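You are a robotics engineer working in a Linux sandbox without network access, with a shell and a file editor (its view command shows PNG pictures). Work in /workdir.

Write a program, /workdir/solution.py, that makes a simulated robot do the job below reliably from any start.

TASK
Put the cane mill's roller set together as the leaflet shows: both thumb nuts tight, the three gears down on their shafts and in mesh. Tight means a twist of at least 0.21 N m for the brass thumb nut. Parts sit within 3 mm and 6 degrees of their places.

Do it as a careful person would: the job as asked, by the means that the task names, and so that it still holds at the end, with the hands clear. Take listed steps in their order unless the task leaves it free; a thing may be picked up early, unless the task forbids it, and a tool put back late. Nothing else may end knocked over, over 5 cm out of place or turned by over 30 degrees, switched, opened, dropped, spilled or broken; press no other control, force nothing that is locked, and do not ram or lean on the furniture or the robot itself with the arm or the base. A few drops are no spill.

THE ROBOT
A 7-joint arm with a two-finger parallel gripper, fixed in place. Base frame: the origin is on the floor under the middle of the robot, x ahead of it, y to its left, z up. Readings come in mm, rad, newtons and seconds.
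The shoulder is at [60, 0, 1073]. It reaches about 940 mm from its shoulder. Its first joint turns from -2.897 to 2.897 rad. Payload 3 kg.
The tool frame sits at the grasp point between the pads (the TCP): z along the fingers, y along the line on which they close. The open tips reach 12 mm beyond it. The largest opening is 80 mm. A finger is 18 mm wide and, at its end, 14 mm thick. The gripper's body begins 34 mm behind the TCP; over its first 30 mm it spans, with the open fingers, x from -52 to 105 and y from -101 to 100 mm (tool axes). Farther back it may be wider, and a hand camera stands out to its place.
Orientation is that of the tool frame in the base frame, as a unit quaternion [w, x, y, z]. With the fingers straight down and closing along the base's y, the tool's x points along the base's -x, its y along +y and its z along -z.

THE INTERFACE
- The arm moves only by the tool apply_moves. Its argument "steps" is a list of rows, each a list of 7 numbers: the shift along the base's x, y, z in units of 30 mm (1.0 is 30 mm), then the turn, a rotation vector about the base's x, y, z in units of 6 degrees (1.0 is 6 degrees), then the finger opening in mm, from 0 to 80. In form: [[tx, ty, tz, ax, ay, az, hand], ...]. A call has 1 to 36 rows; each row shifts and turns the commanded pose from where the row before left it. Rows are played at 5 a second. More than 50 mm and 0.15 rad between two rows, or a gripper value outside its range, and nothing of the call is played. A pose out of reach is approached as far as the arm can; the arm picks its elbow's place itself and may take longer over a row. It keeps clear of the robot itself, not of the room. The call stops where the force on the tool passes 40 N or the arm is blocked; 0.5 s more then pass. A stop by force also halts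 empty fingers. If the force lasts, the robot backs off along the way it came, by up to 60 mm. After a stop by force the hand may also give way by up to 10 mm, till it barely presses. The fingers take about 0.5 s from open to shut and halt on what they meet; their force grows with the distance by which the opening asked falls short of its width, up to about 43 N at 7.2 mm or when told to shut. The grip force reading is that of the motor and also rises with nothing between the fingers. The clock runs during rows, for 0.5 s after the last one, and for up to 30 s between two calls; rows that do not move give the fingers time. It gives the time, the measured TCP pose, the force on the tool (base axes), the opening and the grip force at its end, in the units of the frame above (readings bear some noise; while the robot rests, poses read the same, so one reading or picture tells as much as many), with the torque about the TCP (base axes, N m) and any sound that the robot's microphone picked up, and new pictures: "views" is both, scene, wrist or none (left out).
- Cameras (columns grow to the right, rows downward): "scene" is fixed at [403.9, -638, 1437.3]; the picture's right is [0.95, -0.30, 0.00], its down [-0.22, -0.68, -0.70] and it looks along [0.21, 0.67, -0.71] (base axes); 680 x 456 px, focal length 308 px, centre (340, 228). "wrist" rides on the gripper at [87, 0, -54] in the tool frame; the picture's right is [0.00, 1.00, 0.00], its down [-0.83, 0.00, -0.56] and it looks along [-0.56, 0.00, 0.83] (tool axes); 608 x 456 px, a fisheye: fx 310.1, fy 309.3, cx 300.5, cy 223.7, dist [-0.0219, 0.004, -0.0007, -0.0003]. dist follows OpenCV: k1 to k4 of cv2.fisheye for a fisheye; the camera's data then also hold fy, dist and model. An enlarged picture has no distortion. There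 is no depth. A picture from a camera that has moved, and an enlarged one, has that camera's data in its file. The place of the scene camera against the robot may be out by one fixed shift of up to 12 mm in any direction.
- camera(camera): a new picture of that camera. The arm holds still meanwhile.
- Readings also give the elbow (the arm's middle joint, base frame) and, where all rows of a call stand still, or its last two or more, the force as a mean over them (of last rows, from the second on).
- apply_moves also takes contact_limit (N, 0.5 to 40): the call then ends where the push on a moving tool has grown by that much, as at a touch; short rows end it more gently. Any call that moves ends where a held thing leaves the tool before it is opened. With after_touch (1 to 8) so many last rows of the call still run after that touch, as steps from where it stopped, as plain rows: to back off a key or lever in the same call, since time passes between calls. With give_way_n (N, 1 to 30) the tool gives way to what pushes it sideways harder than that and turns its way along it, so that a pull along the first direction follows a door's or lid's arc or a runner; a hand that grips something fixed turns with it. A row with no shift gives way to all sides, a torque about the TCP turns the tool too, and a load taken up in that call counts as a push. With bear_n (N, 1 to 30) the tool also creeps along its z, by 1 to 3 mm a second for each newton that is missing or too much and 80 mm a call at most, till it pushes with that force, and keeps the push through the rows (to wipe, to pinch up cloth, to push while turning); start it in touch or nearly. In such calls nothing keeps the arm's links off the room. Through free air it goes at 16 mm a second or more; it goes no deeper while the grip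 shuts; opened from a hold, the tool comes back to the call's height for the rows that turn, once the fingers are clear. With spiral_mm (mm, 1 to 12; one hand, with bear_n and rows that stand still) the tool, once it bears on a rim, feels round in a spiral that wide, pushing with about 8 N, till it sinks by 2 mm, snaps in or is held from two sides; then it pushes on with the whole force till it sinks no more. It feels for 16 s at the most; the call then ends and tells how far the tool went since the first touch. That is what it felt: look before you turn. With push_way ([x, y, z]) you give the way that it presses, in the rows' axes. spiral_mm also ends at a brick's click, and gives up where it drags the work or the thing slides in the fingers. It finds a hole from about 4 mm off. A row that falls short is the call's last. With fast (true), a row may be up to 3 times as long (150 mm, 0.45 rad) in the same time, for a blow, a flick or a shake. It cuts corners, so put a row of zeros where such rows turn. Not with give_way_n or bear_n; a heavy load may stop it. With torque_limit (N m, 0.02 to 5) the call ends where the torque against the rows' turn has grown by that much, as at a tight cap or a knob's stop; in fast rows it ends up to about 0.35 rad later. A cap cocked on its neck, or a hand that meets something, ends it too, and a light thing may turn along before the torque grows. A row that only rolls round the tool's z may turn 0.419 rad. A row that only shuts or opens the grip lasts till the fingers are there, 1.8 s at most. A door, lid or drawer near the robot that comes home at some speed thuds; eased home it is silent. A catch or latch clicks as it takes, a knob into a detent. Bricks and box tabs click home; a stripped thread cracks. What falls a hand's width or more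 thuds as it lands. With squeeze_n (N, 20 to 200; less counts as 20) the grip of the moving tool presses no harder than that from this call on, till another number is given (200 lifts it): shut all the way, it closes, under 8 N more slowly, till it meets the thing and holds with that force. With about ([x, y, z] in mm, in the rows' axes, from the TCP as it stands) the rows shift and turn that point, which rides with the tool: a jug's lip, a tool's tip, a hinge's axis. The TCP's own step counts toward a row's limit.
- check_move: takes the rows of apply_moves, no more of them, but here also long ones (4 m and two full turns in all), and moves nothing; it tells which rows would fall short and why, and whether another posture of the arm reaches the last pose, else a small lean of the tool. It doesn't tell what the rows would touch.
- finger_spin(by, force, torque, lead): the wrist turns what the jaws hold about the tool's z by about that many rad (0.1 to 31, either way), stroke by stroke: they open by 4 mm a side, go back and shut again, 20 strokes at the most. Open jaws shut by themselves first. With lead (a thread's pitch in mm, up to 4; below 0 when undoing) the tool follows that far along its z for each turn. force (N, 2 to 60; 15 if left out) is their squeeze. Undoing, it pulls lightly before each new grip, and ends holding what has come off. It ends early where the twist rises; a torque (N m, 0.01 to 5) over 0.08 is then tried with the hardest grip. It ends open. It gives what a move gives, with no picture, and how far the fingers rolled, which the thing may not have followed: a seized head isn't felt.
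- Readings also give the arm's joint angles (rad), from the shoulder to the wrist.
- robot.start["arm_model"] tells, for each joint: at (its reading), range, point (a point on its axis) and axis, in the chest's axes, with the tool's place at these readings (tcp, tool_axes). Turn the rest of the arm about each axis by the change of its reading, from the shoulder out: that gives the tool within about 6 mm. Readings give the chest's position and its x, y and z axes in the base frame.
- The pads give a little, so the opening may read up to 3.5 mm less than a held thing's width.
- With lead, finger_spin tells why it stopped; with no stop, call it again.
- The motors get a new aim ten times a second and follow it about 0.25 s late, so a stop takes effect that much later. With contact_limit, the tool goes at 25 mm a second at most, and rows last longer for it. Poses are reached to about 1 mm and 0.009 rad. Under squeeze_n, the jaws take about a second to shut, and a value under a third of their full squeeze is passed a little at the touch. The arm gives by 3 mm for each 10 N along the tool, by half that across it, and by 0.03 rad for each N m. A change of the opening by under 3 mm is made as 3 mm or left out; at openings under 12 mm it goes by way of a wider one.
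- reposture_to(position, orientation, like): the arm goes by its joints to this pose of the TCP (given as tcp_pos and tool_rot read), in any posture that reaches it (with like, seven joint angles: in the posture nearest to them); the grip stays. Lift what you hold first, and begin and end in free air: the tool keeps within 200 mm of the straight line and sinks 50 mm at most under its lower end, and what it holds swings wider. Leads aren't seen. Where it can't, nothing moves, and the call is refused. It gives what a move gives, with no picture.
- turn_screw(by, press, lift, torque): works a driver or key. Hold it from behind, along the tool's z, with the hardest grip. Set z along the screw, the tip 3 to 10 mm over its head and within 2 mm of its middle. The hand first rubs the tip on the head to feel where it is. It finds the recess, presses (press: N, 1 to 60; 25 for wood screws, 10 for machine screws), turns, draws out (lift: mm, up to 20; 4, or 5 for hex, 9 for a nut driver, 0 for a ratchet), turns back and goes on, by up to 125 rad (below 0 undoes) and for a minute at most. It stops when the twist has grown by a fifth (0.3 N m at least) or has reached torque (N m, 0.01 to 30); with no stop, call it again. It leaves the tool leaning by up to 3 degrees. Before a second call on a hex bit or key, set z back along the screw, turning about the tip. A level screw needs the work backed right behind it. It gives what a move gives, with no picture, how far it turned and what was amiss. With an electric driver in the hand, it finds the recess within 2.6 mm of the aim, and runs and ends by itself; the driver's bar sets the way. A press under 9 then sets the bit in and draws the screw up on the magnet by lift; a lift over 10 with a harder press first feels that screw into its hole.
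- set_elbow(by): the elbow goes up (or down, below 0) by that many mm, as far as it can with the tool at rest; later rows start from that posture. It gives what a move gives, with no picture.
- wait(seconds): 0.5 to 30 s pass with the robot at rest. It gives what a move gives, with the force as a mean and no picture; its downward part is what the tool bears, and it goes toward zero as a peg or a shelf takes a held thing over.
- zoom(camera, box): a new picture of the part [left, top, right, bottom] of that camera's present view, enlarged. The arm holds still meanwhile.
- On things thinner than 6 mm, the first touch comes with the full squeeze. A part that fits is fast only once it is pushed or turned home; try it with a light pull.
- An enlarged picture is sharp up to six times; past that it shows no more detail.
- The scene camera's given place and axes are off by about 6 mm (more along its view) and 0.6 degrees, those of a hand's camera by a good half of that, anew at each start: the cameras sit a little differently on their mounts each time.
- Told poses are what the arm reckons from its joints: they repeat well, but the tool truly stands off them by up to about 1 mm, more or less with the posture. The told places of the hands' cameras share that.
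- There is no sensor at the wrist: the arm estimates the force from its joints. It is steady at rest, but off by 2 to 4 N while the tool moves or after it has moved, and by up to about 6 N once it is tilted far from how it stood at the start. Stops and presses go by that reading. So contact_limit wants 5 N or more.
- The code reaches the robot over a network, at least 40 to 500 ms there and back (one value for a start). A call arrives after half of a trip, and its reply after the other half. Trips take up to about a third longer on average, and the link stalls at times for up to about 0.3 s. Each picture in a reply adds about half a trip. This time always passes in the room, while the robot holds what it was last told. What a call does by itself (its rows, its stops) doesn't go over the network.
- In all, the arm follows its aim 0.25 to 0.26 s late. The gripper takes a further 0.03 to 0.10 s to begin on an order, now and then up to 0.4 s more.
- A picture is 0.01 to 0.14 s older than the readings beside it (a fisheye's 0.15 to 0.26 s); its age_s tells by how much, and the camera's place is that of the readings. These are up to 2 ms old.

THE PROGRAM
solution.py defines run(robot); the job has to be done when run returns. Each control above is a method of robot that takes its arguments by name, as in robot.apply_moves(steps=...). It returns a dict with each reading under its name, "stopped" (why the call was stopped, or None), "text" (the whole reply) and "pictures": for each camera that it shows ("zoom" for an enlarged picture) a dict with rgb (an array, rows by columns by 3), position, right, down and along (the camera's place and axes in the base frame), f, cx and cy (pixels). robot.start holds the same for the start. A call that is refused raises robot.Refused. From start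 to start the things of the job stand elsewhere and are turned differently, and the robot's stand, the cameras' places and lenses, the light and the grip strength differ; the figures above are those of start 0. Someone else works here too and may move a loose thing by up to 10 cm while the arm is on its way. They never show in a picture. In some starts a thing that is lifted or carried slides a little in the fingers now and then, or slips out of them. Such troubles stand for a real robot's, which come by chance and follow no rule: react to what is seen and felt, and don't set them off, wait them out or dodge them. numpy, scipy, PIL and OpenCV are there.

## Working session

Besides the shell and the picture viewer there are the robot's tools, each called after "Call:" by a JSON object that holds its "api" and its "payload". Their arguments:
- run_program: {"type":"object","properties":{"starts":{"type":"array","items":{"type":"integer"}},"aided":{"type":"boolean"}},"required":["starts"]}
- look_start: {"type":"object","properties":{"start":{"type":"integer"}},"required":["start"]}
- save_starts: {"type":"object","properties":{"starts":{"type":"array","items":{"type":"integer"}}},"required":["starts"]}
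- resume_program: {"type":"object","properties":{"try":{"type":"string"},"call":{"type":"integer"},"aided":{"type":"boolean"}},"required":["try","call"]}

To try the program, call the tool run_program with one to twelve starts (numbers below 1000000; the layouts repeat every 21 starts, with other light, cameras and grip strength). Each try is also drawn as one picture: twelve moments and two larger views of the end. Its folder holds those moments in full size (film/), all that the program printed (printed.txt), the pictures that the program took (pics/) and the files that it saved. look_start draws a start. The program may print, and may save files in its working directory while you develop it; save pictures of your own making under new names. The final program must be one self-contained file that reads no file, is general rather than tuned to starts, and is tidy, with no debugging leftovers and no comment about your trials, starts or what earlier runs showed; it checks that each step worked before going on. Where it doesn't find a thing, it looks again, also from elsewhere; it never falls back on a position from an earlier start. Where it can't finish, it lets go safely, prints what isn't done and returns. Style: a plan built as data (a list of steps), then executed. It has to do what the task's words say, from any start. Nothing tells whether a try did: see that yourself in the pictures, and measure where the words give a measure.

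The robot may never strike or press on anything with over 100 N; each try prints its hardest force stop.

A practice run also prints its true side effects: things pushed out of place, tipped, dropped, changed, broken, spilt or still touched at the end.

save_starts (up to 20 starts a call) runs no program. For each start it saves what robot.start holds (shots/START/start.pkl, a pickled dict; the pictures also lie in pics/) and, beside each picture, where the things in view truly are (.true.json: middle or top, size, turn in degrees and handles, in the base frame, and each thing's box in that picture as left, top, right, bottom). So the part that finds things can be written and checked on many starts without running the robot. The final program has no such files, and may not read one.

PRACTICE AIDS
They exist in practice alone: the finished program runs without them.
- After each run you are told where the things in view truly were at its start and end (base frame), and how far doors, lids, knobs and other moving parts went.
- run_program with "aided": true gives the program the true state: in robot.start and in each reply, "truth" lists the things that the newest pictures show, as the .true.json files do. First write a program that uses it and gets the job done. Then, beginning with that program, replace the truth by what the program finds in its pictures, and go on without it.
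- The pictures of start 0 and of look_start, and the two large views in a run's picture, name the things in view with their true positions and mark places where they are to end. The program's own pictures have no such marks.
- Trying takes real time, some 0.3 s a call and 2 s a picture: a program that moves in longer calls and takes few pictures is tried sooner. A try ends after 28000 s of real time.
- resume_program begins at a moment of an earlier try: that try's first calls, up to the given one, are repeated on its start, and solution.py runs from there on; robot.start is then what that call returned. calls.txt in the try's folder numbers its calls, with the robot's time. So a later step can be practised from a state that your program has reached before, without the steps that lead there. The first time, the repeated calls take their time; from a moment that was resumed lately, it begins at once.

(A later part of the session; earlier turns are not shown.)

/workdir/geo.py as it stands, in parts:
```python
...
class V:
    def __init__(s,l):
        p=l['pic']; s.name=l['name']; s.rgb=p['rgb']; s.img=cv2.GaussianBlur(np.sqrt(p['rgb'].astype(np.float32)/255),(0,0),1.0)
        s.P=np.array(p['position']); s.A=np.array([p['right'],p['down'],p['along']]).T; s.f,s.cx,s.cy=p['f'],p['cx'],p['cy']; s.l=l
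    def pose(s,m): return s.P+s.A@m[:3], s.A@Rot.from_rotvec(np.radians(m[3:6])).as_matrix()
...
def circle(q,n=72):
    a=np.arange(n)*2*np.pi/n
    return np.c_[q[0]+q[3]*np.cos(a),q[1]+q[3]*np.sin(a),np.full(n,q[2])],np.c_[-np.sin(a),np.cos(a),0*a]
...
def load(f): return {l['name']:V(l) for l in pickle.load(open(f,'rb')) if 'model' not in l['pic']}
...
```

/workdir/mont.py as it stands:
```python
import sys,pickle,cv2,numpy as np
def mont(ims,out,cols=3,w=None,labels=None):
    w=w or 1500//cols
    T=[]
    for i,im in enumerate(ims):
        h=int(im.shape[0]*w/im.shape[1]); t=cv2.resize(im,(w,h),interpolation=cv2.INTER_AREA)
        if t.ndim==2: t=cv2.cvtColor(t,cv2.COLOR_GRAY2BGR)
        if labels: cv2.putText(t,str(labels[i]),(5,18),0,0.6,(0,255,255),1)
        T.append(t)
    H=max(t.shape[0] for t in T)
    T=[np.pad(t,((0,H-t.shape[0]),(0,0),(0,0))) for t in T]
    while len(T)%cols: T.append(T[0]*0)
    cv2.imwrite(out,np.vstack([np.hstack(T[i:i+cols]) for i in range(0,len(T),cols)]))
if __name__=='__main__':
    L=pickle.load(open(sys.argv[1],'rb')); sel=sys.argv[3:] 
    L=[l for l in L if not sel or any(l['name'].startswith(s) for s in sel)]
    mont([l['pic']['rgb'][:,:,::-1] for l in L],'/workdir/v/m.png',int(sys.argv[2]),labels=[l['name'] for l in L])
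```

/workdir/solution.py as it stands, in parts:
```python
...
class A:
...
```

View /workdir/v/m.png

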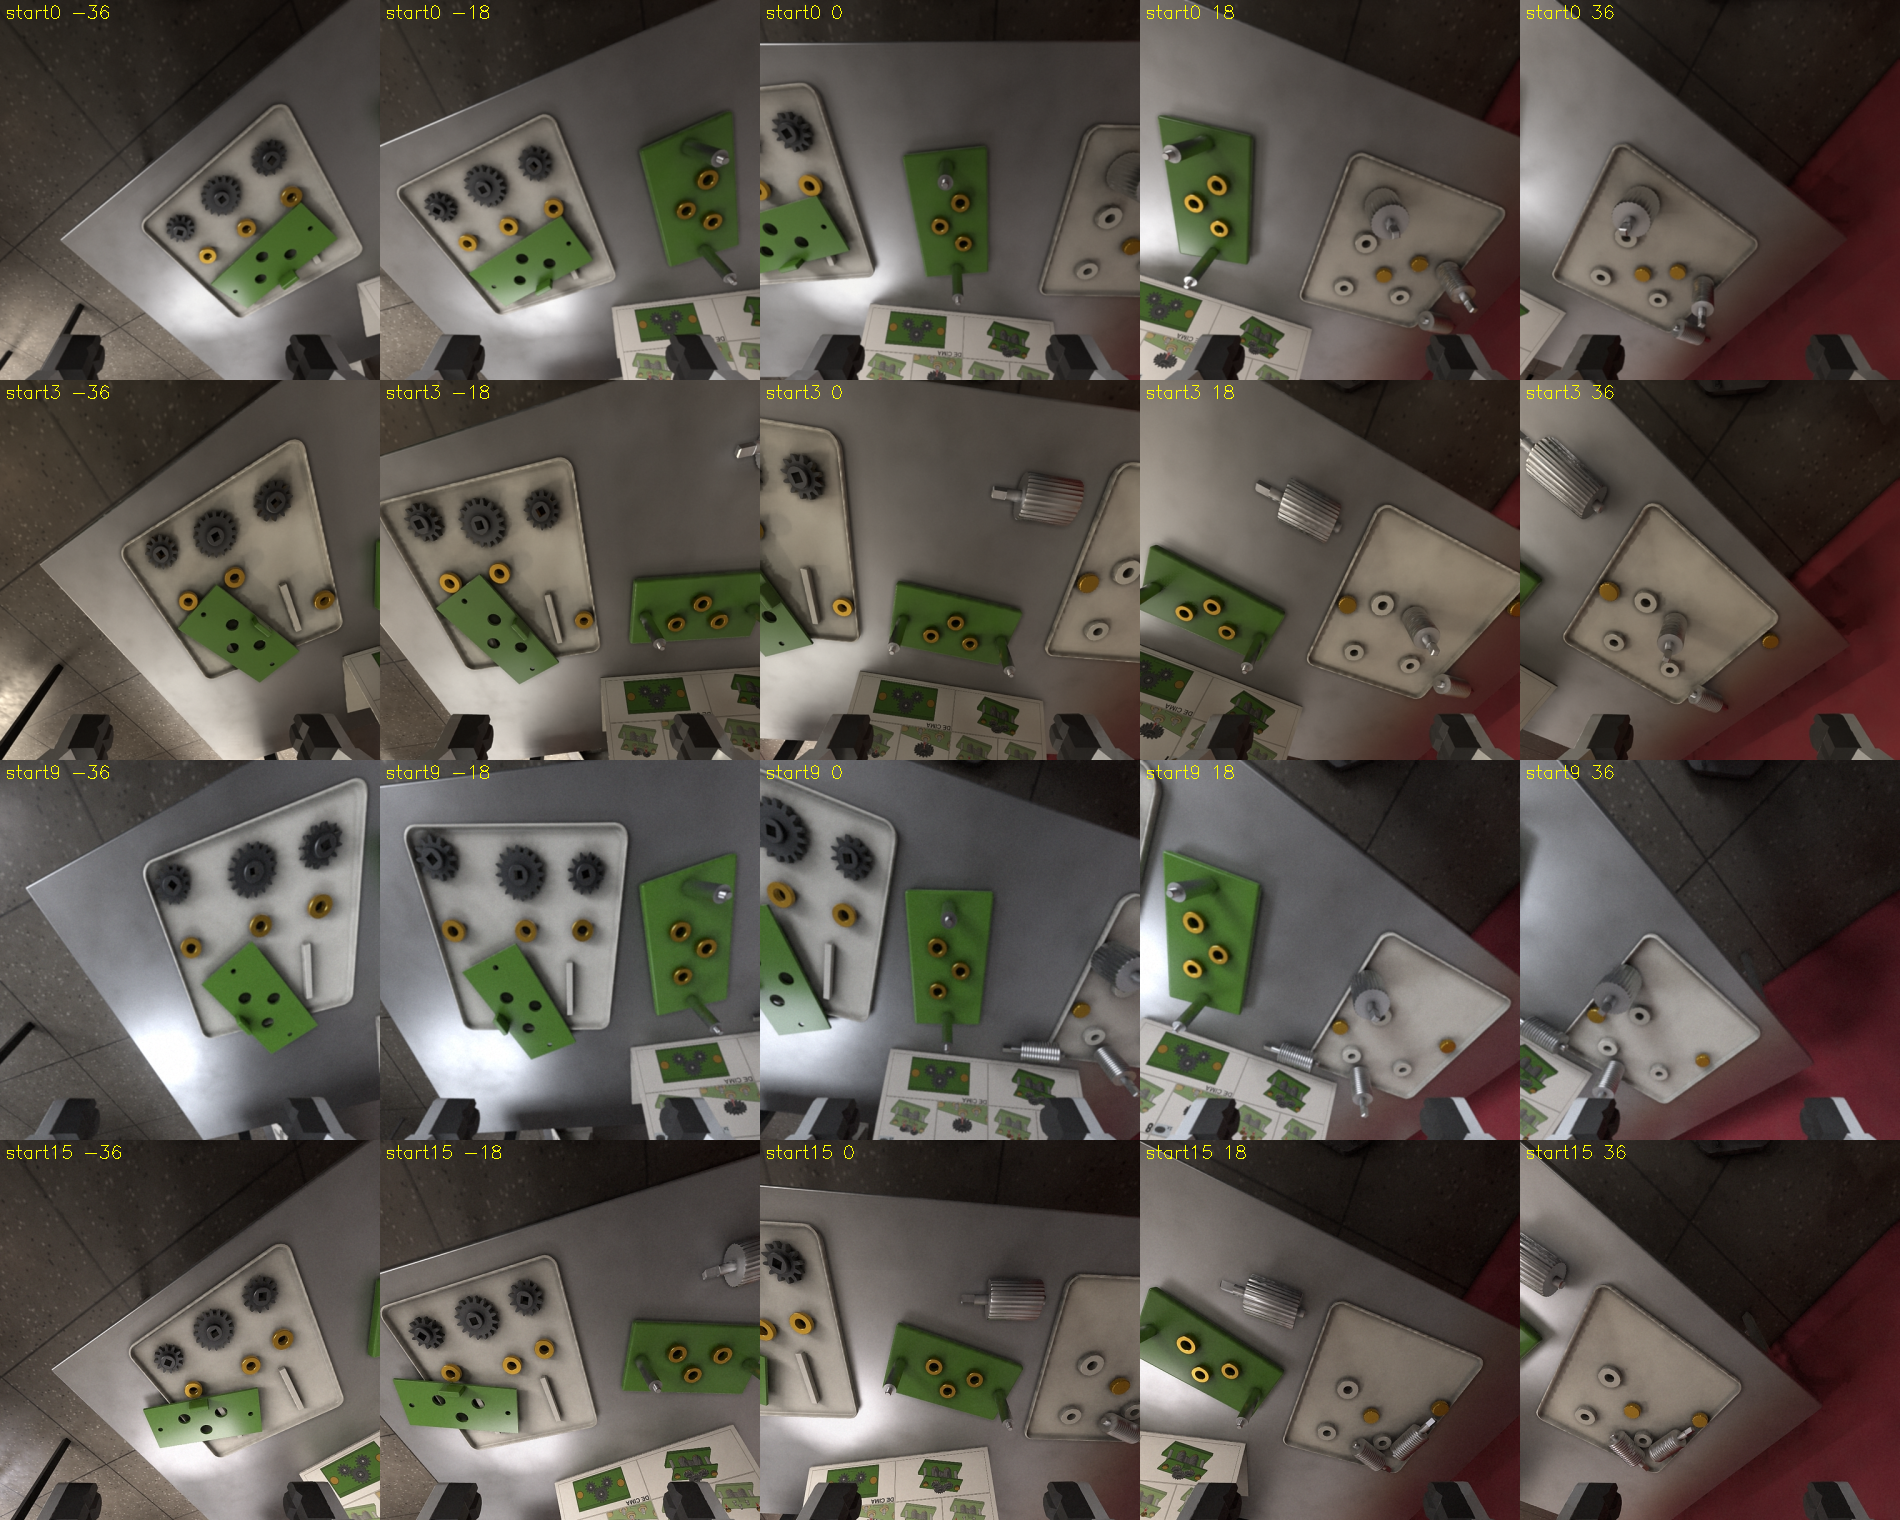

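```bash
cd /workdir
mkdir -p src; cat > src/10_head.py <<'E'
"""Assembles the cane mill's roller set in the order of its leaflet.

Every part is found by matching its edges in the hand camera's pictures, taken,
measured again in the fingers, and felt into its place.  Units: mm, rad, N.
"""
import itertools
from collections import namedtuple

import cv2
import numpy as np
from scipy import ndimage
from scipy.spatial.transform import Rotation

DEG = np.pi / 180
EX, EY, UP = np.eye(3)


class Trouble(Exception):
    """A step did not work out."""


# ---------------------------------------------------------------- poses

def turn(vector):
    return cv2.Rodrigues(np.asarray(vector, float))[0]


def turn_of(axes):
    return Rotation.from_matrix(axes).as_rotvec()


def pose(place=(0, 0, 0), axes=np.eye(3)):
    result = np.eye(4)
    result[:3, :3], result[:3, 3] = axes, place
    return result


def spun(angle, axis=UP):
    return pose(axes=turn(np.multiply(axis, angle)))


def flat(x, y, z, yaw=0.0):
    return pose((x, y, z), turn((0, 0, yaw)))


def shifted(start, by):
    return pose(start[:3, 3] + by, start[:3, :3])


def inverse(forward):
    return pose(-forward[:3, :3].T @ forward[:3, 3], forward[:3, :3].T)


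def carry(where, points):
    return np.asarray(points, float) @ where[:3, :3].T + where[:3, 3]


def unit(vector):
    return vector / np.maximum(np.linalg.norm(vector, axis=-1, keepdims=True), 1e-9)


def heading(vector):
    return float(np.arctan2(vector[1], vector[0]))


def level(angle):
    return np.array([np.cos(angle), np.sin(angle), 0.0])


def wrap(angle, period=2 * np.pi):
    return (angle + period / 2) % period - period / 2


def tilt(where):
    return float(np.arccos(np.clip(where[2, 2], -1, 1)))


def apart(one, other):
    """Level distance between two poses."""
    return float(np.linalg.norm(one[:2, 3] - other[:2, 3]))


def swing(source, target):
    """The shortest rotation that takes one direction to another."""
    normal = np.cross(source, target)
    return turn(unit(normal) * np.arctan2(np.linalg.norm(normal), source @ target))


def span(half, step):
    count = int(round(half / step))
    return np.arange(-count, count + 1) * step


def square_grid(half, step):
    return np.array([(x, y, 0.0) for x in span(half, step) for y in span(half, step)])
E
cat > src/20_shapes.py <<'E'


# ---------------------------------------------------------------- the parts' shapes

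class Shape:
    """The edges and solids of a thing, in its own axes."""

    def __init__(self, name='', period=None):
        self.name = name
        self.period = period
        self.points = np.zeros((0, 3))
        self.tangents = np.zeros((0, 3))
        self.tubes, self.outlined, self.boxes = [], [], []

    def add(self, points, tangents):
        self.points = np.vstack([self.points, points])
        self.tangents = np.vstack([self.tangents, unit(np.asarray(tangents, float))])
        return self

    def ring(self, radius, z, count, at=(0, 0)):
        angle = np.arange(count) * 2 * np.pi / count
        cos, sin = np.cos(angle), np.sin(angle)
        return self.add(np.c_[at[0] + radius * cos, at[1] + radius * sin, np.full(count, z)],
                        np.c_[-sin, cos, np.zeros(count)])

    def line(self, start, end, count):
        start, end = np.array(start, float), np.array(end, float)
        share = (np.arange(count) + 1) / (count + 1)
        return self.add(start + np.outer(share, end - start), np.tile(end - start, (count, 1)))

    def rectangle(self, half_x, half_y, z, counts, at=(0, 0)):
        x, y = at
        for side in (-1, 1):
            self.line((x - half_x, y + side * half_y, z), (x + half_x, y + side * half_y, z), counts[0])
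            self.line((x + side * half_x, y - half_y, z), (x + side * half_x, y + half_y, z), counts[1])
        return self

    def tube(self, radius, low, high, outline=0, at=(0, 0)):
        self.tubes.append((np.array(at, float), radius, low, high))
        if outline:
            self.outlined.append((np.array(at, float), radius, np.linspace(low, high, outline + 2)[1:-1]))
        return self

    def box(self, low, high):
        self.boxes.append((np.array(low, float), np.array(high, float)))
        return self

    def hides(self, points, eye, slack=-0.45):
        """Which points the solids hide from the eye, both in the shape's axes."""
        ray = eye - points
        ray = np.where(np.abs(ray) < 1e-6, 1e-6, ray)
        hidden = np.zeros(len(points), bool)
        for low, high in self.boxes:
            a, b = (low - slack - points) / ray, (high + slack - points) / ray
            hidden |= np.maximum(np.minimum(a, b).max(1), 0) < np.minimum(np.maximum(a, b).min(1), 1)
        square = (ray[:, :2] ** 2).sum(1)
        for at, radius, low, high in self.tubes:
            offset = points[:, :2] - at
            middle = -(offset * ray[:, :2]).sum(1) / square
            half = np.sqrt(np.maximum(middle ** 2 - ((offset ** 2).sum(1) - (radius + slack) ** 2) / square, 0))
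            a, b = (low - slack - points[:, 2]) / ray[:, 2], (high + slack - points[:, 2]) / ray[:, 2]
            enter = np.maximum(np.maximum(middle - half, np.minimum(a, b)), 0)
            hidden |= enter < np.minimum(np.minimum(middle + half, np.maximum(a, b)), 1)
        return hidden

    def gap(self, points):
        """Distance of points, in the shape's axes, from its solids."""
        gaps = [np.linalg.norm(np.maximum(np.maximum(low - points, points - high), 0), axis=1)
                for low, high in self.boxes]
        for at, radius, low, high in self.tubes:
            across = np.linalg.norm(points[:, :2] - at, axis=1) - radius
            along = np.maximum(low - points[:, 2], points[:, 2] - high)
            gaps.append(np.hypot(np.maximum(across, 0), np.maximum(along, 0)))
        return np.min(gaps, axis=0)

    def edges(self, where, eye):
        """The edge points and their directions that show from the eye, in the base frame."""
        eye = carry(inverse(where), eye)
        points, tangents = [self.points], [self.tangents]
        for at, radius, heights in self.outlined:
            toward = eye[:2] - at
            if np.linalg.norm(toward) > 1.3 * radius:
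                spread = np.arccos(radius / np.linalg.norm(toward))
                for side in (-spread, spread):
                    rim = at + radius * level(heading(toward) + side)[:2]
                    points.append(np.c_[np.tile(rim, (len(heights), 1)), heights])
                    tangents.append(np.tile(UP, (len(heights), 1)))
        points, tangents = np.vstack(points), np.vstack(tangents)
        shown = ~self.hides(points, eye)
        return carry(where, points[shown]), tangents[shown] @ where[:3, :3].T


# The frame's axes: x through its posts, z = 0 on the table.
POSTS = ((90, 0), (-90, 0))
SHAFTS = ((0, 20), (36, -16), (-36, -16))
BASE_TOP, BEARING_TOP, POST_TOP, STUD_TOP = 20.0, 33.0, 108.2, 121.2
ROLLER_FOOT = 21.0
JOURNAL, BARREL_TOP, ROUND_TOP, ROLLER_LENGTH = 12.0, 81.0, 101.0, 119.0
PLATE_THICK, TAB_Y, TAB_TOP = 6.0, -49.0, 30.0
BUSH_BODY, BUSH_HEIGHT = 6.0, 14.0
NUT_HEIGHT = 17.5
GEAR_THICK, GEAR_HEIGHT = 12.0, 22.0


def frame_shape():
    shape = Shape('frame', 2 * np.pi).box((-110, -60, 0), (110, 62, BASE_TOP))
    for at in SHAFTS:
        shape.ring(13.9, BEARING_TOP - 0.2, 36, at).ring(7.45, BEARING_TOP, 20, at)
        shape.tube(14, BASE_TOP, BEARING_TOP - 0.2, at=at)
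    for at in POSTS:
        shape.ring(9, POST_TOP, 28, at).tube(9, BASE_TOP, POST_TOP, 8, at)
        shape.ring(3.1, STUD_TOP, 10, at).tube(3.8, POST_TOP, STUD_TOP - 0.8, at=at)
    return shape


def roller_shape(name, radius, rim):
    shape = Shape(name, np.pi / 2)
    shape.radius = radius
    shape.tube(radius - 0.4, JOURNAL, BARREL_TOP, 16).ring(rim, BARREL_TOP, 48).ring(rim, JOURNAL, 32)
    shape.tube(7, 0, JOURNAL, 3).ring(6.7, 0, 12)
    shape.tube(7, BARREL_TOP, ROUND_TOP, 6).ring(7, ROUND_TOP, 12)
    shape.box((-5, -5, ROUND_TOP), (5, 5, ROLLER_LENGTH - 1.5))
    shape.rectangle(3.45, 3.45, ROLLER_LENGTH, (3, 3)).rectangle(5, 5, ROLLER_LENGTH - 1.5, (4, 4))
    for x, y in itertools.product((-5, 5), repeat=2):
        shape.line((x, y, ROUND_TOP), (x, y, ROLLER_LENGTH - 1.5), 5)
    return shape


def plate_shape():
    shape = Shape('bearing plate', 2 * np.pi)
    shape.box((-108, -54, 0), (108, 50, PLATE_THICK)).box((-18, -54, PLATE_THICK), (18, -44, TAB_TOP))
    shape.rectangle(108, 52, PLATE_THICK, (26, 13), (0, -2)).rectangle(18, 5, TAB_TOP - 0.4, (6, 2), (0, TAB_Y))
    for at in SHAFTS:
        shape.ring(11.9, PLATE_THICK, 28, at)
    for at in POSTS:
        shape.ring(4.6, PLATE_THICK, 18, at)
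    return shape


def bush_shape():
    shape = Shape('bush').tube(11.5, 0, BUSH_BODY, 2).tube(16, BUSH_BODY, BUSH_HEIGHT - 0.4, 4)
    return shape.ring(15.7, BUSH_HEIGHT - 0.1, 44).ring(7.8, BUSH_HEIGHT, 28).ring(15.8, BUSH_BODY + 0.1, 36)


def nut_shape():
    shape = Shape('thumb nut').tube(10, 0, 5).tube(14.8, 5, NUT_HEIGHT - 0.5, 5)
    return shape.ring(14.5, NUT_HEIGHT - 0.3, 48).ring(14.6, 5.2, 36)


def gear_shape(name, teeth, root, tip):
    shape = Shape(name, np.pi / 2)
    shape.teeth, shape.radius = teeth, tip
    shape.tube(root, 0, GEAR_THICK).tube(12, GEAR_THICK, GEAR_HEIGHT - 0.6).ring(11.5, GEAR_HEIGHT, 24)
    shape.rectangle(5.43, 5.43, GEAR_HEIGHT, (6, 6))
    top = GEAR_THICK * UP
    for angle in np.arange(teeth) * 2 * np.pi / teeth:
        out, side, between = level(angle), level(angle + np.pi / 2), angle + np.pi / teeth
        shape.add([tip * out + top, root * level(between) + top], [side, level(between + np.pi / 2)])
        for flank in (-side, side):
            shape.add([(root + 2.5) * out + 2.45 * flank + top, (tip - 1.5) * out + 1.55 * flank + top],
                      [out, out - 0.4 * flank])
    return shape


def hand_shape(opening):
    """The fingers and the palm, in the tool's axes."""
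    shape = Shape('hand').box((-32, -101, -100), (22, 101, -34))
    for side in (-1, 1):
        for half, inner, outer, back, front in ((9.5, 0, 15, -8, 12.5), (11, 2, 27, -45, -7)):
            near, far = sorted((side * (opening / 2 + inner), side * (opening / 2 + outer)))
            shape.box((-half, near, back), (half, far, front))
    return shape


FRAME, PLATE, BUSH, NUT = frame_shape(), plate_shape(), bush_shape(), nut_shape()
LARGE_ROLLER = roller_shape('large roller', 27.0, 26.2)
SMALL_ROLLER = roller_shape('small roller', 21.0, 20.3)
LARGE_GEAR = gear_shape('large gear', 16, 24.5, 32.3)
SMALL_GEAR = gear_shape('small gear', 12, 17.2, 25.0)
ROLLERS, GEARS = (LARGE_ROLLER, SMALL_ROLLER), (LARGE_GEAR, SMALL_GEAR)
E
cat > src/30_vision.py <<'E'


# ---------------------------------------------------------------- pictures and edge matching

HAND_CAMERA = pose((87, 0, -54), np.array([[0, 1, 0], [-0.8269, 0, -0.5623], [-0.5623, 0, 0.8269]]).T)


class View:
    """One picture with its camera.  `mount` holds how a hand camera sits off its told place."""

    def __init__(self, picture, mount=None, tool=None, opening=80.0):
        self.rgb = np.ascontiguousarray(picture['rgb'])
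        self.height, self.width = self.rgb.shape[:2]
        self.focal = np.array([picture['f'], picture.get('fy', picture['f'])], float)
        self.centre = np.array([picture['cx'], picture['cy']]) - 0.5
        self.dist = picture['dist'] if picture.get('model') == 'fisheye' else None
        self.told = pose(picture['position'], np.array([picture[k] for k in ('right', 'down', 'along')]).T)
        self.mount, self.tool, self.hand = mount, tool, hand_shape(opening)
        if tool is not None:
            self.told = tool @ HAND_CAMERA
        self.fields, self.smooth = {}, None

    @property
    def camera(self):
        return self.told if self.mount is None else self.told @ pose(self.mount[:3], turn(self.mount[3:]))

    @property
    def eye(self):
        return self.camera[:3, 3]

    def project(self, points):
        camera = self.camera
        local = (points - camera[:3, 3]) @ camera[:3, :3]
        if self.dist is None:
            return local[..., :2] / np.maximum(local[..., 2:], 1e-3) * self.focal + self.centre
        angle = np.arctan2(np.linalg.norm(local[..., :2], axis=-1, keepdims=True), local[..., 2:])
        bent = angle * (1 + sum(k * angle ** (2 * i + 2) for i, k in enumerate(self.dist)))
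        return unit(local[..., :2]) * bent * self.focal + self.centre

    def scale(self, point):
        """Pixels to the millimetre at a point."""
        return self.focal[0] / max(np.linalg.norm(point - self.eye), 1.0)

    def shows(self, points, blockers=()):
        """Which points lie in the picture, clear of the hand and of the (shape, pose) blockers."""
        pixels = self.project(points)
        shown = (pixels > 4).all(1) & (pixels < (self.width - 5, self.height - 5)).all(1)
        if self.tool is not None:
            blockers = [*blockers, (self.hand, self.tool)]
        for shape, where in blockers:
            back = inverse(where)
            shown &= ~shape.hides(carry(back, points), carry(back, self.eye), 0.8)
        return shown

    def tones(self):
        if self.smooth is None:
            self.smooth = cv2.GaussianBlur(np.sqrt(self.rgb.astype(np.float32) / 255), (0, 0), 0.9)
        return self.smooth

    def field(self, blur):
        """Direction of the edges as (cos, sin) of twice their normal's angle, faded where they are faint."""
        blur = float(np.clip(2 ** (round(2 * np.log2(max(blur, 0.1))) / 2), 0.7, 11.3))
        if blur not in self.fields:
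            tones = cv2.GaussianBlur(self.tones(), (0, 0), 0.4 * blur)
            across, down = (cv2.Sobel(tones, cv2.CV_32F, *way) / 8 for way in ((1, 0), (0, 1)))
            tensor = np.dstack([(across * across).sum(2), (down * down).sum(2), (across * down).sum(2)])
            xx, yy, xy = cv2.split(cv2.GaussianBlur(tensor, (0, 0), 0.7 * blur))
            total = xx + yy + cv2.GaussianBlur(xx + yy, (0, 0), 4 * blur) * 0.25 + (0.008 / np.sqrt(blur)) ** 2
            self.fields[blur] = np.dstack([(xx - yy) / total, 2 * xy / total])
        return self.fields[blur]

    def normals(self, points, tangents):
        pixels = self.project(points)
        along = unit(self.project(points + 0.1 * tangents) - pixels)
        return pixels, np.stack([-along[..., 1], along[..., 0]], -1)

    def edge_offsets(self, pixels, normals, reach):
        """How far along each normal the best edge of that direction lies, and whether there is one."""
        steps = span(reach + 1.5, 0.5)
        line = pixels[:, None] + normals[:, None] * steps[None, :, None]
        aside = normals[:, None, ::-1] * (1, -1)
        left, right = (sample(self.tones(), line + side * aside) for side in (-1, 1))
        profile = (left + right) / 2
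        rise = np.linalg.norm(profile[:, 2:] - profile[:, :-2], axis=2)
        skew = np.linalg.norm(right - left, axis=2)[:, 1:-1] / 2
        steps = steps[1:-1]
        peak = (rise[:, 1:-1] >= rise[:, :-2]) & (rise[:, 1:-1] > rise[:, 2:]) & (rise > 1.8 * skew)[:, 1:-1]
        merit = np.sqrt(rise[:, 1:-1]) * np.exp(-0.5 * (steps[1:-1] / reach) ** 2) * peak
        row, best = np.arange(len(pixels)), merit.argmax(1) + 1
        before, top, after = (rise[row, best + k] for k in (-1, 0, 1))
        exact = steps[best] + 0.25 * (before - after) / np.minimum(before - 2 * top + after, -1e-6)
        return exact, peak[row, best - 1] & (top > 0.007)


def sample(image, pixels):
    pixels = np.clip(pixels, -1e4, 1e4).astype(np.float32)
    return cv2.remap(image, pixels[..., 0], pixels[..., 1], cv2.INTER_LINEAR)


def scan(shape, views, starts, shifts, step, blockers=()):
    """Scores of all start poses (rows) under all shifts (columns) by how well edge directions agree."""
    scores = np.zeros((len(starts), len(shifts)))
    for row, start in enumerate(starts):
        count = 0
        for view in views:
            points, tangents = shape.edges(start, view.eye)
            shown = view.shows(points, blockers)
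            if shown.sum() < 8:
                continue
            pixels, normals = view.normals(points[shown], tangents[shown])
            moved = view.project(points[shown] + shifts[:, None])
            found = sample(view.field(0.6 * step * view.scale(start[:3, 3])), moved)
            scores[row] += found[..., 0] @ (normals[:, 0] ** 2 - normals[:, 1] ** 2)
            scores[row] += found[..., 1] @ (2 * normals[:, 0] * normals[:, 1])
            count += shown.sum() + 0.2 * (~shown).sum()
        scores[row] /= max(count, 1)
    return scores


def best_of(shape, views, starts, shifts, step, blockers=()):
    scores = scan(shape, views, starts, shifts, step, blockers)
    row, column = np.unravel_index(scores.argmax(), scores.shape)
    return shifted(starts[row], shifts[column]), scores[row, column]


Match = namedtuple('Match', 'pose share count')
FREE = (20, 20, 20, 0.5, 0.5, 0.5)
ON_LEVEL = (20, 20, 1.0, 0.002, 0.002, 0.5)


def edge_equations(shape, where, view, reach, blockers):
    """For each edge point in view: its place, the direction in which it is measured, and its miss in mm."""
    points, tangents = shape.edges(where, view.eye)
    shown = view.shows(points, blockers)
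    points, tangents = points[shown], tangents[shown]
    if len(points) < 4:
        return None
    pixels, normals = view.normals(points, tangents)
    offsets, found = view.edge_offsets(pixels, normals, max(1.5, reach * view.scale(where[:3, 3])))
    slope = np.stack([((view.project(points + 0.1 * axis) - pixels) * normals).sum(1) for axis in np.eye(3)], 1) * 10
    size = np.linalg.norm(slope, axis=1)
    return points, slope / size[:, None], np.where(found, offsets / size, 1e3), 1 / np.median(size)


def fit(shape, start, views, freedom=ON_LEVEL, reach=2.0, blockers=(), mount=None, axes=np.eye(3)):
    """Moves a pose till the shape's edges lie on those of the pictures.

    `freedom` tells how far it may be off along and about `axes`.  A `mount` is adjusted as well.
    """
    where, moved = start.copy(), np.zeros(6)
    stiffness = 1 / np.r_[freedom, (5, 5, 5, 0.007, 0.007, 0.007) if mount is not None else (1e-6,) * 6] ** 2
    share, count = 0.0, 0
    for window in [*np.geomspace(max(reach, 0.6), 0.6, 6), 0.6, 0.5]:
        normal, pull, hits, count = np.diag(stiffness), np.zeros(12), 0, 0
        pull[:6] -= stiffness[:6] * moved
        if mount is not None:
            pull[6:] -= stiffness[6:] * mount
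        for view in views:
            equations = edge_equations(shape, where, view, window, blockers)
            if equations is None:
                continue
            points, slope, miss, pixel = equations
            camera = view.camera
            rows = np.hstack([slope @ axes, np.cross(points - where[:3, 3], slope) @ axes,
                              -slope @ camera[:3, :3], -np.cross(points - camera[:3, 3], slope) @ camera[:3, :3]])
            blur = max(0.5 * window, 0.7 * pixel)
            weight = (miss < 999) / (1 + (miss / blur) ** 2) ** 2 / max(0.5, 1.5 * pixel) ** 2
            normal += rows.T @ (rows * weight[:, None])
            pull += rows.T @ (weight * miss)
            hits += (np.abs(miss) < max(0.45, pixel)).sum()
            count += len(miss)
        change = np.linalg.solve(normal, pull)
        moved += change[:6]
        where = pose(where[:3, 3] + axes @ change[:3], turn(axes @ change[3:6]) @ where[:3, :3])
        if mount is not None:
            mount += change[6:]
        share = hits / max(count, 1)
    return Match(where, share, count)


def turns_of(shape, where, half, step):
    """The pose turned about its own axis, unless the shape is round."""
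    if shape.period is None:
        return [where]
    return [where @ spun(angle) for angle in span(min(half, shape.period / 2), step)]


def locate(shape, guess, views, within=6.0, yaw=0.1, freedom=ON_LEVEL, blockers=(), heights=(0,)):
    """Searches round a guess and fits the best candidate."""
    size = np.linalg.norm(shape.points[:, :2], axis=1).max()
    step = max(1.0, within / 12)
    while True:
        shifts = np.vstack([square_grid(within, step) + height * UP for height in heights])
        turning = min(1.3 * step / size, 6 * DEG)
        guess, _ = best_of(shape, views, turns_of(shape, guess, yaw, turning), shifts, step, blockers)
        if step == 1.0:
            return fit(shape, guess, views, freedom, 1.5, blockers)
        within, step, heights = 2 * step, max(1.0, step / 2.5), (0,)
        yaw = yaw if size < 40 else 2 * turning
E
cat > dev.py <<'E'
"dev helpers: load the library, draw overlays"
import glob,pickle,sys,os
src=''.join(open(f).read() for f in sorted(glob.glob('/workdir/src/[1-8]*.py')))
exec(compile(src,'lib','exec'))
from mont import mont
np.set_printoptions(precision=2,suppress=True,linewidth=170)
def oldview(l,mount):
    p=l['pic']; A=np.array([p['right'],p['down'],p['along']]).T; R=turn(turn_of(A@HAND_CAMERA[:3,:3].T))
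    t=pose((np.array(p['position'])-R@HAND_CAMERA[:3,3]+l['p'])/2,R)
    v=View(p,mount,t,l.get('opening',80)); v.name=l['name']; return v
def overlay(v,items,gain=True):
    im=(np.sqrt(v.rgb[:,:,::-1]/255.)*255).astype(np.uint8).copy()
    for k,(s,w) in enumerate(items):
        P,T=s.edges(w,v.eye); P=P[v.shows(P)]
        for u in v.project(P): cv2.circle(im,(int(u[0]*8),int(u[1]*8)),11,[(0,0,255),(255,0,0),(0,255,255),(255,0,255)][k%4],-1,cv2.LINE_AA,3)
    return im
def show(w): return '[%.2f %.2f %.2f] yaw %.1f tilt %.1f'%(*w[:3,3],heading(w[:3,0])/DEG,tilt(w)/DEG)
E
cat > t1.py <<'E'
from dev import *
import time
mount=np.zeros(6)
D={l['name']:oldview(l,mount) for l in pickle.load(open('runs/005_start12/log.pkl','rb'))}
D.update({l['name']:oldview(l,mount) for l in pickle.load(open('runs/004_start12/log.pkl','rb'))})
G=lambda p,n:[D[p+str(i)] for i in range(n)]
mount[:]=[-3.8,-.57,-2.38,-.13*DEG,.22*DEG,-.31*DEG]
ims=[]
def T(s,g,vs,show_v,**k):
    t=time.time(); m=locate(s,g,vs,**k); print(s.name,show(m.pose),'%.2f %d %.2fs'%(m.share,m.count,time.time()-t),[ '%.2f'%fit(s,m.pose,[v],reach=.6).share for v in vs][:6])
    ims.extend(overlay(D[n],[(s,m.pose)]) for n in show_v); return m
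m=T(FRAME,flat(468,458,740,-112*DEG),G('fb',6)+G('pa',6)+G('pb',6)+G('f',9),['f4','pb3'])
m=fit(FRAME,m.pose,G('fb',6)+G('pa',6)+G('pb',6)+G('f',9),mount=mount); print(show(m.pose),m.share,mount[:3],mount[3:]/DEG)
T(LARGE_GEAR,flat(570,155,744),G('gl',5),['gl4'],within=10,yaw=1)
T(SMALL_GEAR,flat(517,210,744),G('gs',5),['gs2'],within=10,yaw=1)
T(BUSH,flat(590,245,744),G('bu',5),['bu4','bu2'],within=10)
T(NUT,flat(280,610,744),G('nu',5),['nu4','nu2'],within=10)
T(PLATE,flat(700,335,756,-60*DEG),G('pl',4),['pl2'],within=10)
T(LARGE_ROLLER,flat(388,280,740),G('rl',4)+G('rlt',4),['rl2'],within=10,yaw=1)
T(SMALL_ROLLER,flat(200,705,744),G('rs',5)+G('rst',4),['rs4','rst2'],within=10,yaw=1)
mont(ims,'v/m.png',4)
E
python3 t1.py
```

```text
frame [467.46 458.67 740.76] yaw -111.5 tilt 0.2 0.90 3969 1.92s ['0.98', '0.99', '1.00', '0.98', '0.98', '1.00']
[467.43 458.74 740.84] yaw -111.9 tilt 0.1 0.9258698940998488 [-3.12 -0.02 -1.73] [-0.04  0.1   0.01]
large gear [574.53 150.29 744.34] yaw -45.3 tilt 0.0 0.94 715 0.92s ['0.94', '0.97', '0.99', '0.97', '0.95']
small gear [512.40 212.97 744.40] yaw -28.3 tilt 0.0 0.94 577 0.62s ['0.93', '0.96', '0.99', '0.88', '0.99']
bush [593.50 247.85 744.55] yaw 0.3 tilt 0.0 0.87 478 0.23s ['0.98', '0.94', '0.98', '0.95', '0.95']
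thumb nut [279.02 612.48 744.12] yaw 0.1 tilt 0.0 0.72 380 0.21s ['0.76', '0.74', '0.74', '0.66', '0.74']
bearing plate [703.56 338.12 756.38] yaw -61.6 tilt 0.0 0.86 856 0.47s ['0.82', '0.86', '0.93', '0.90']
large roller [389.99 277.02 740.51] yaw 34.3 tilt 0.2 0.77 1102 1.22s ['0.90', '0.70', '0.77', '0.71', '0.88', '0.84']
small roller [202.53 708.14 744.64] yaw 20.4 tilt 0.1 0.88 1253 1.10s ['0.90', '0.81', '0.88', '0.84', '0.84', '0.86']
```

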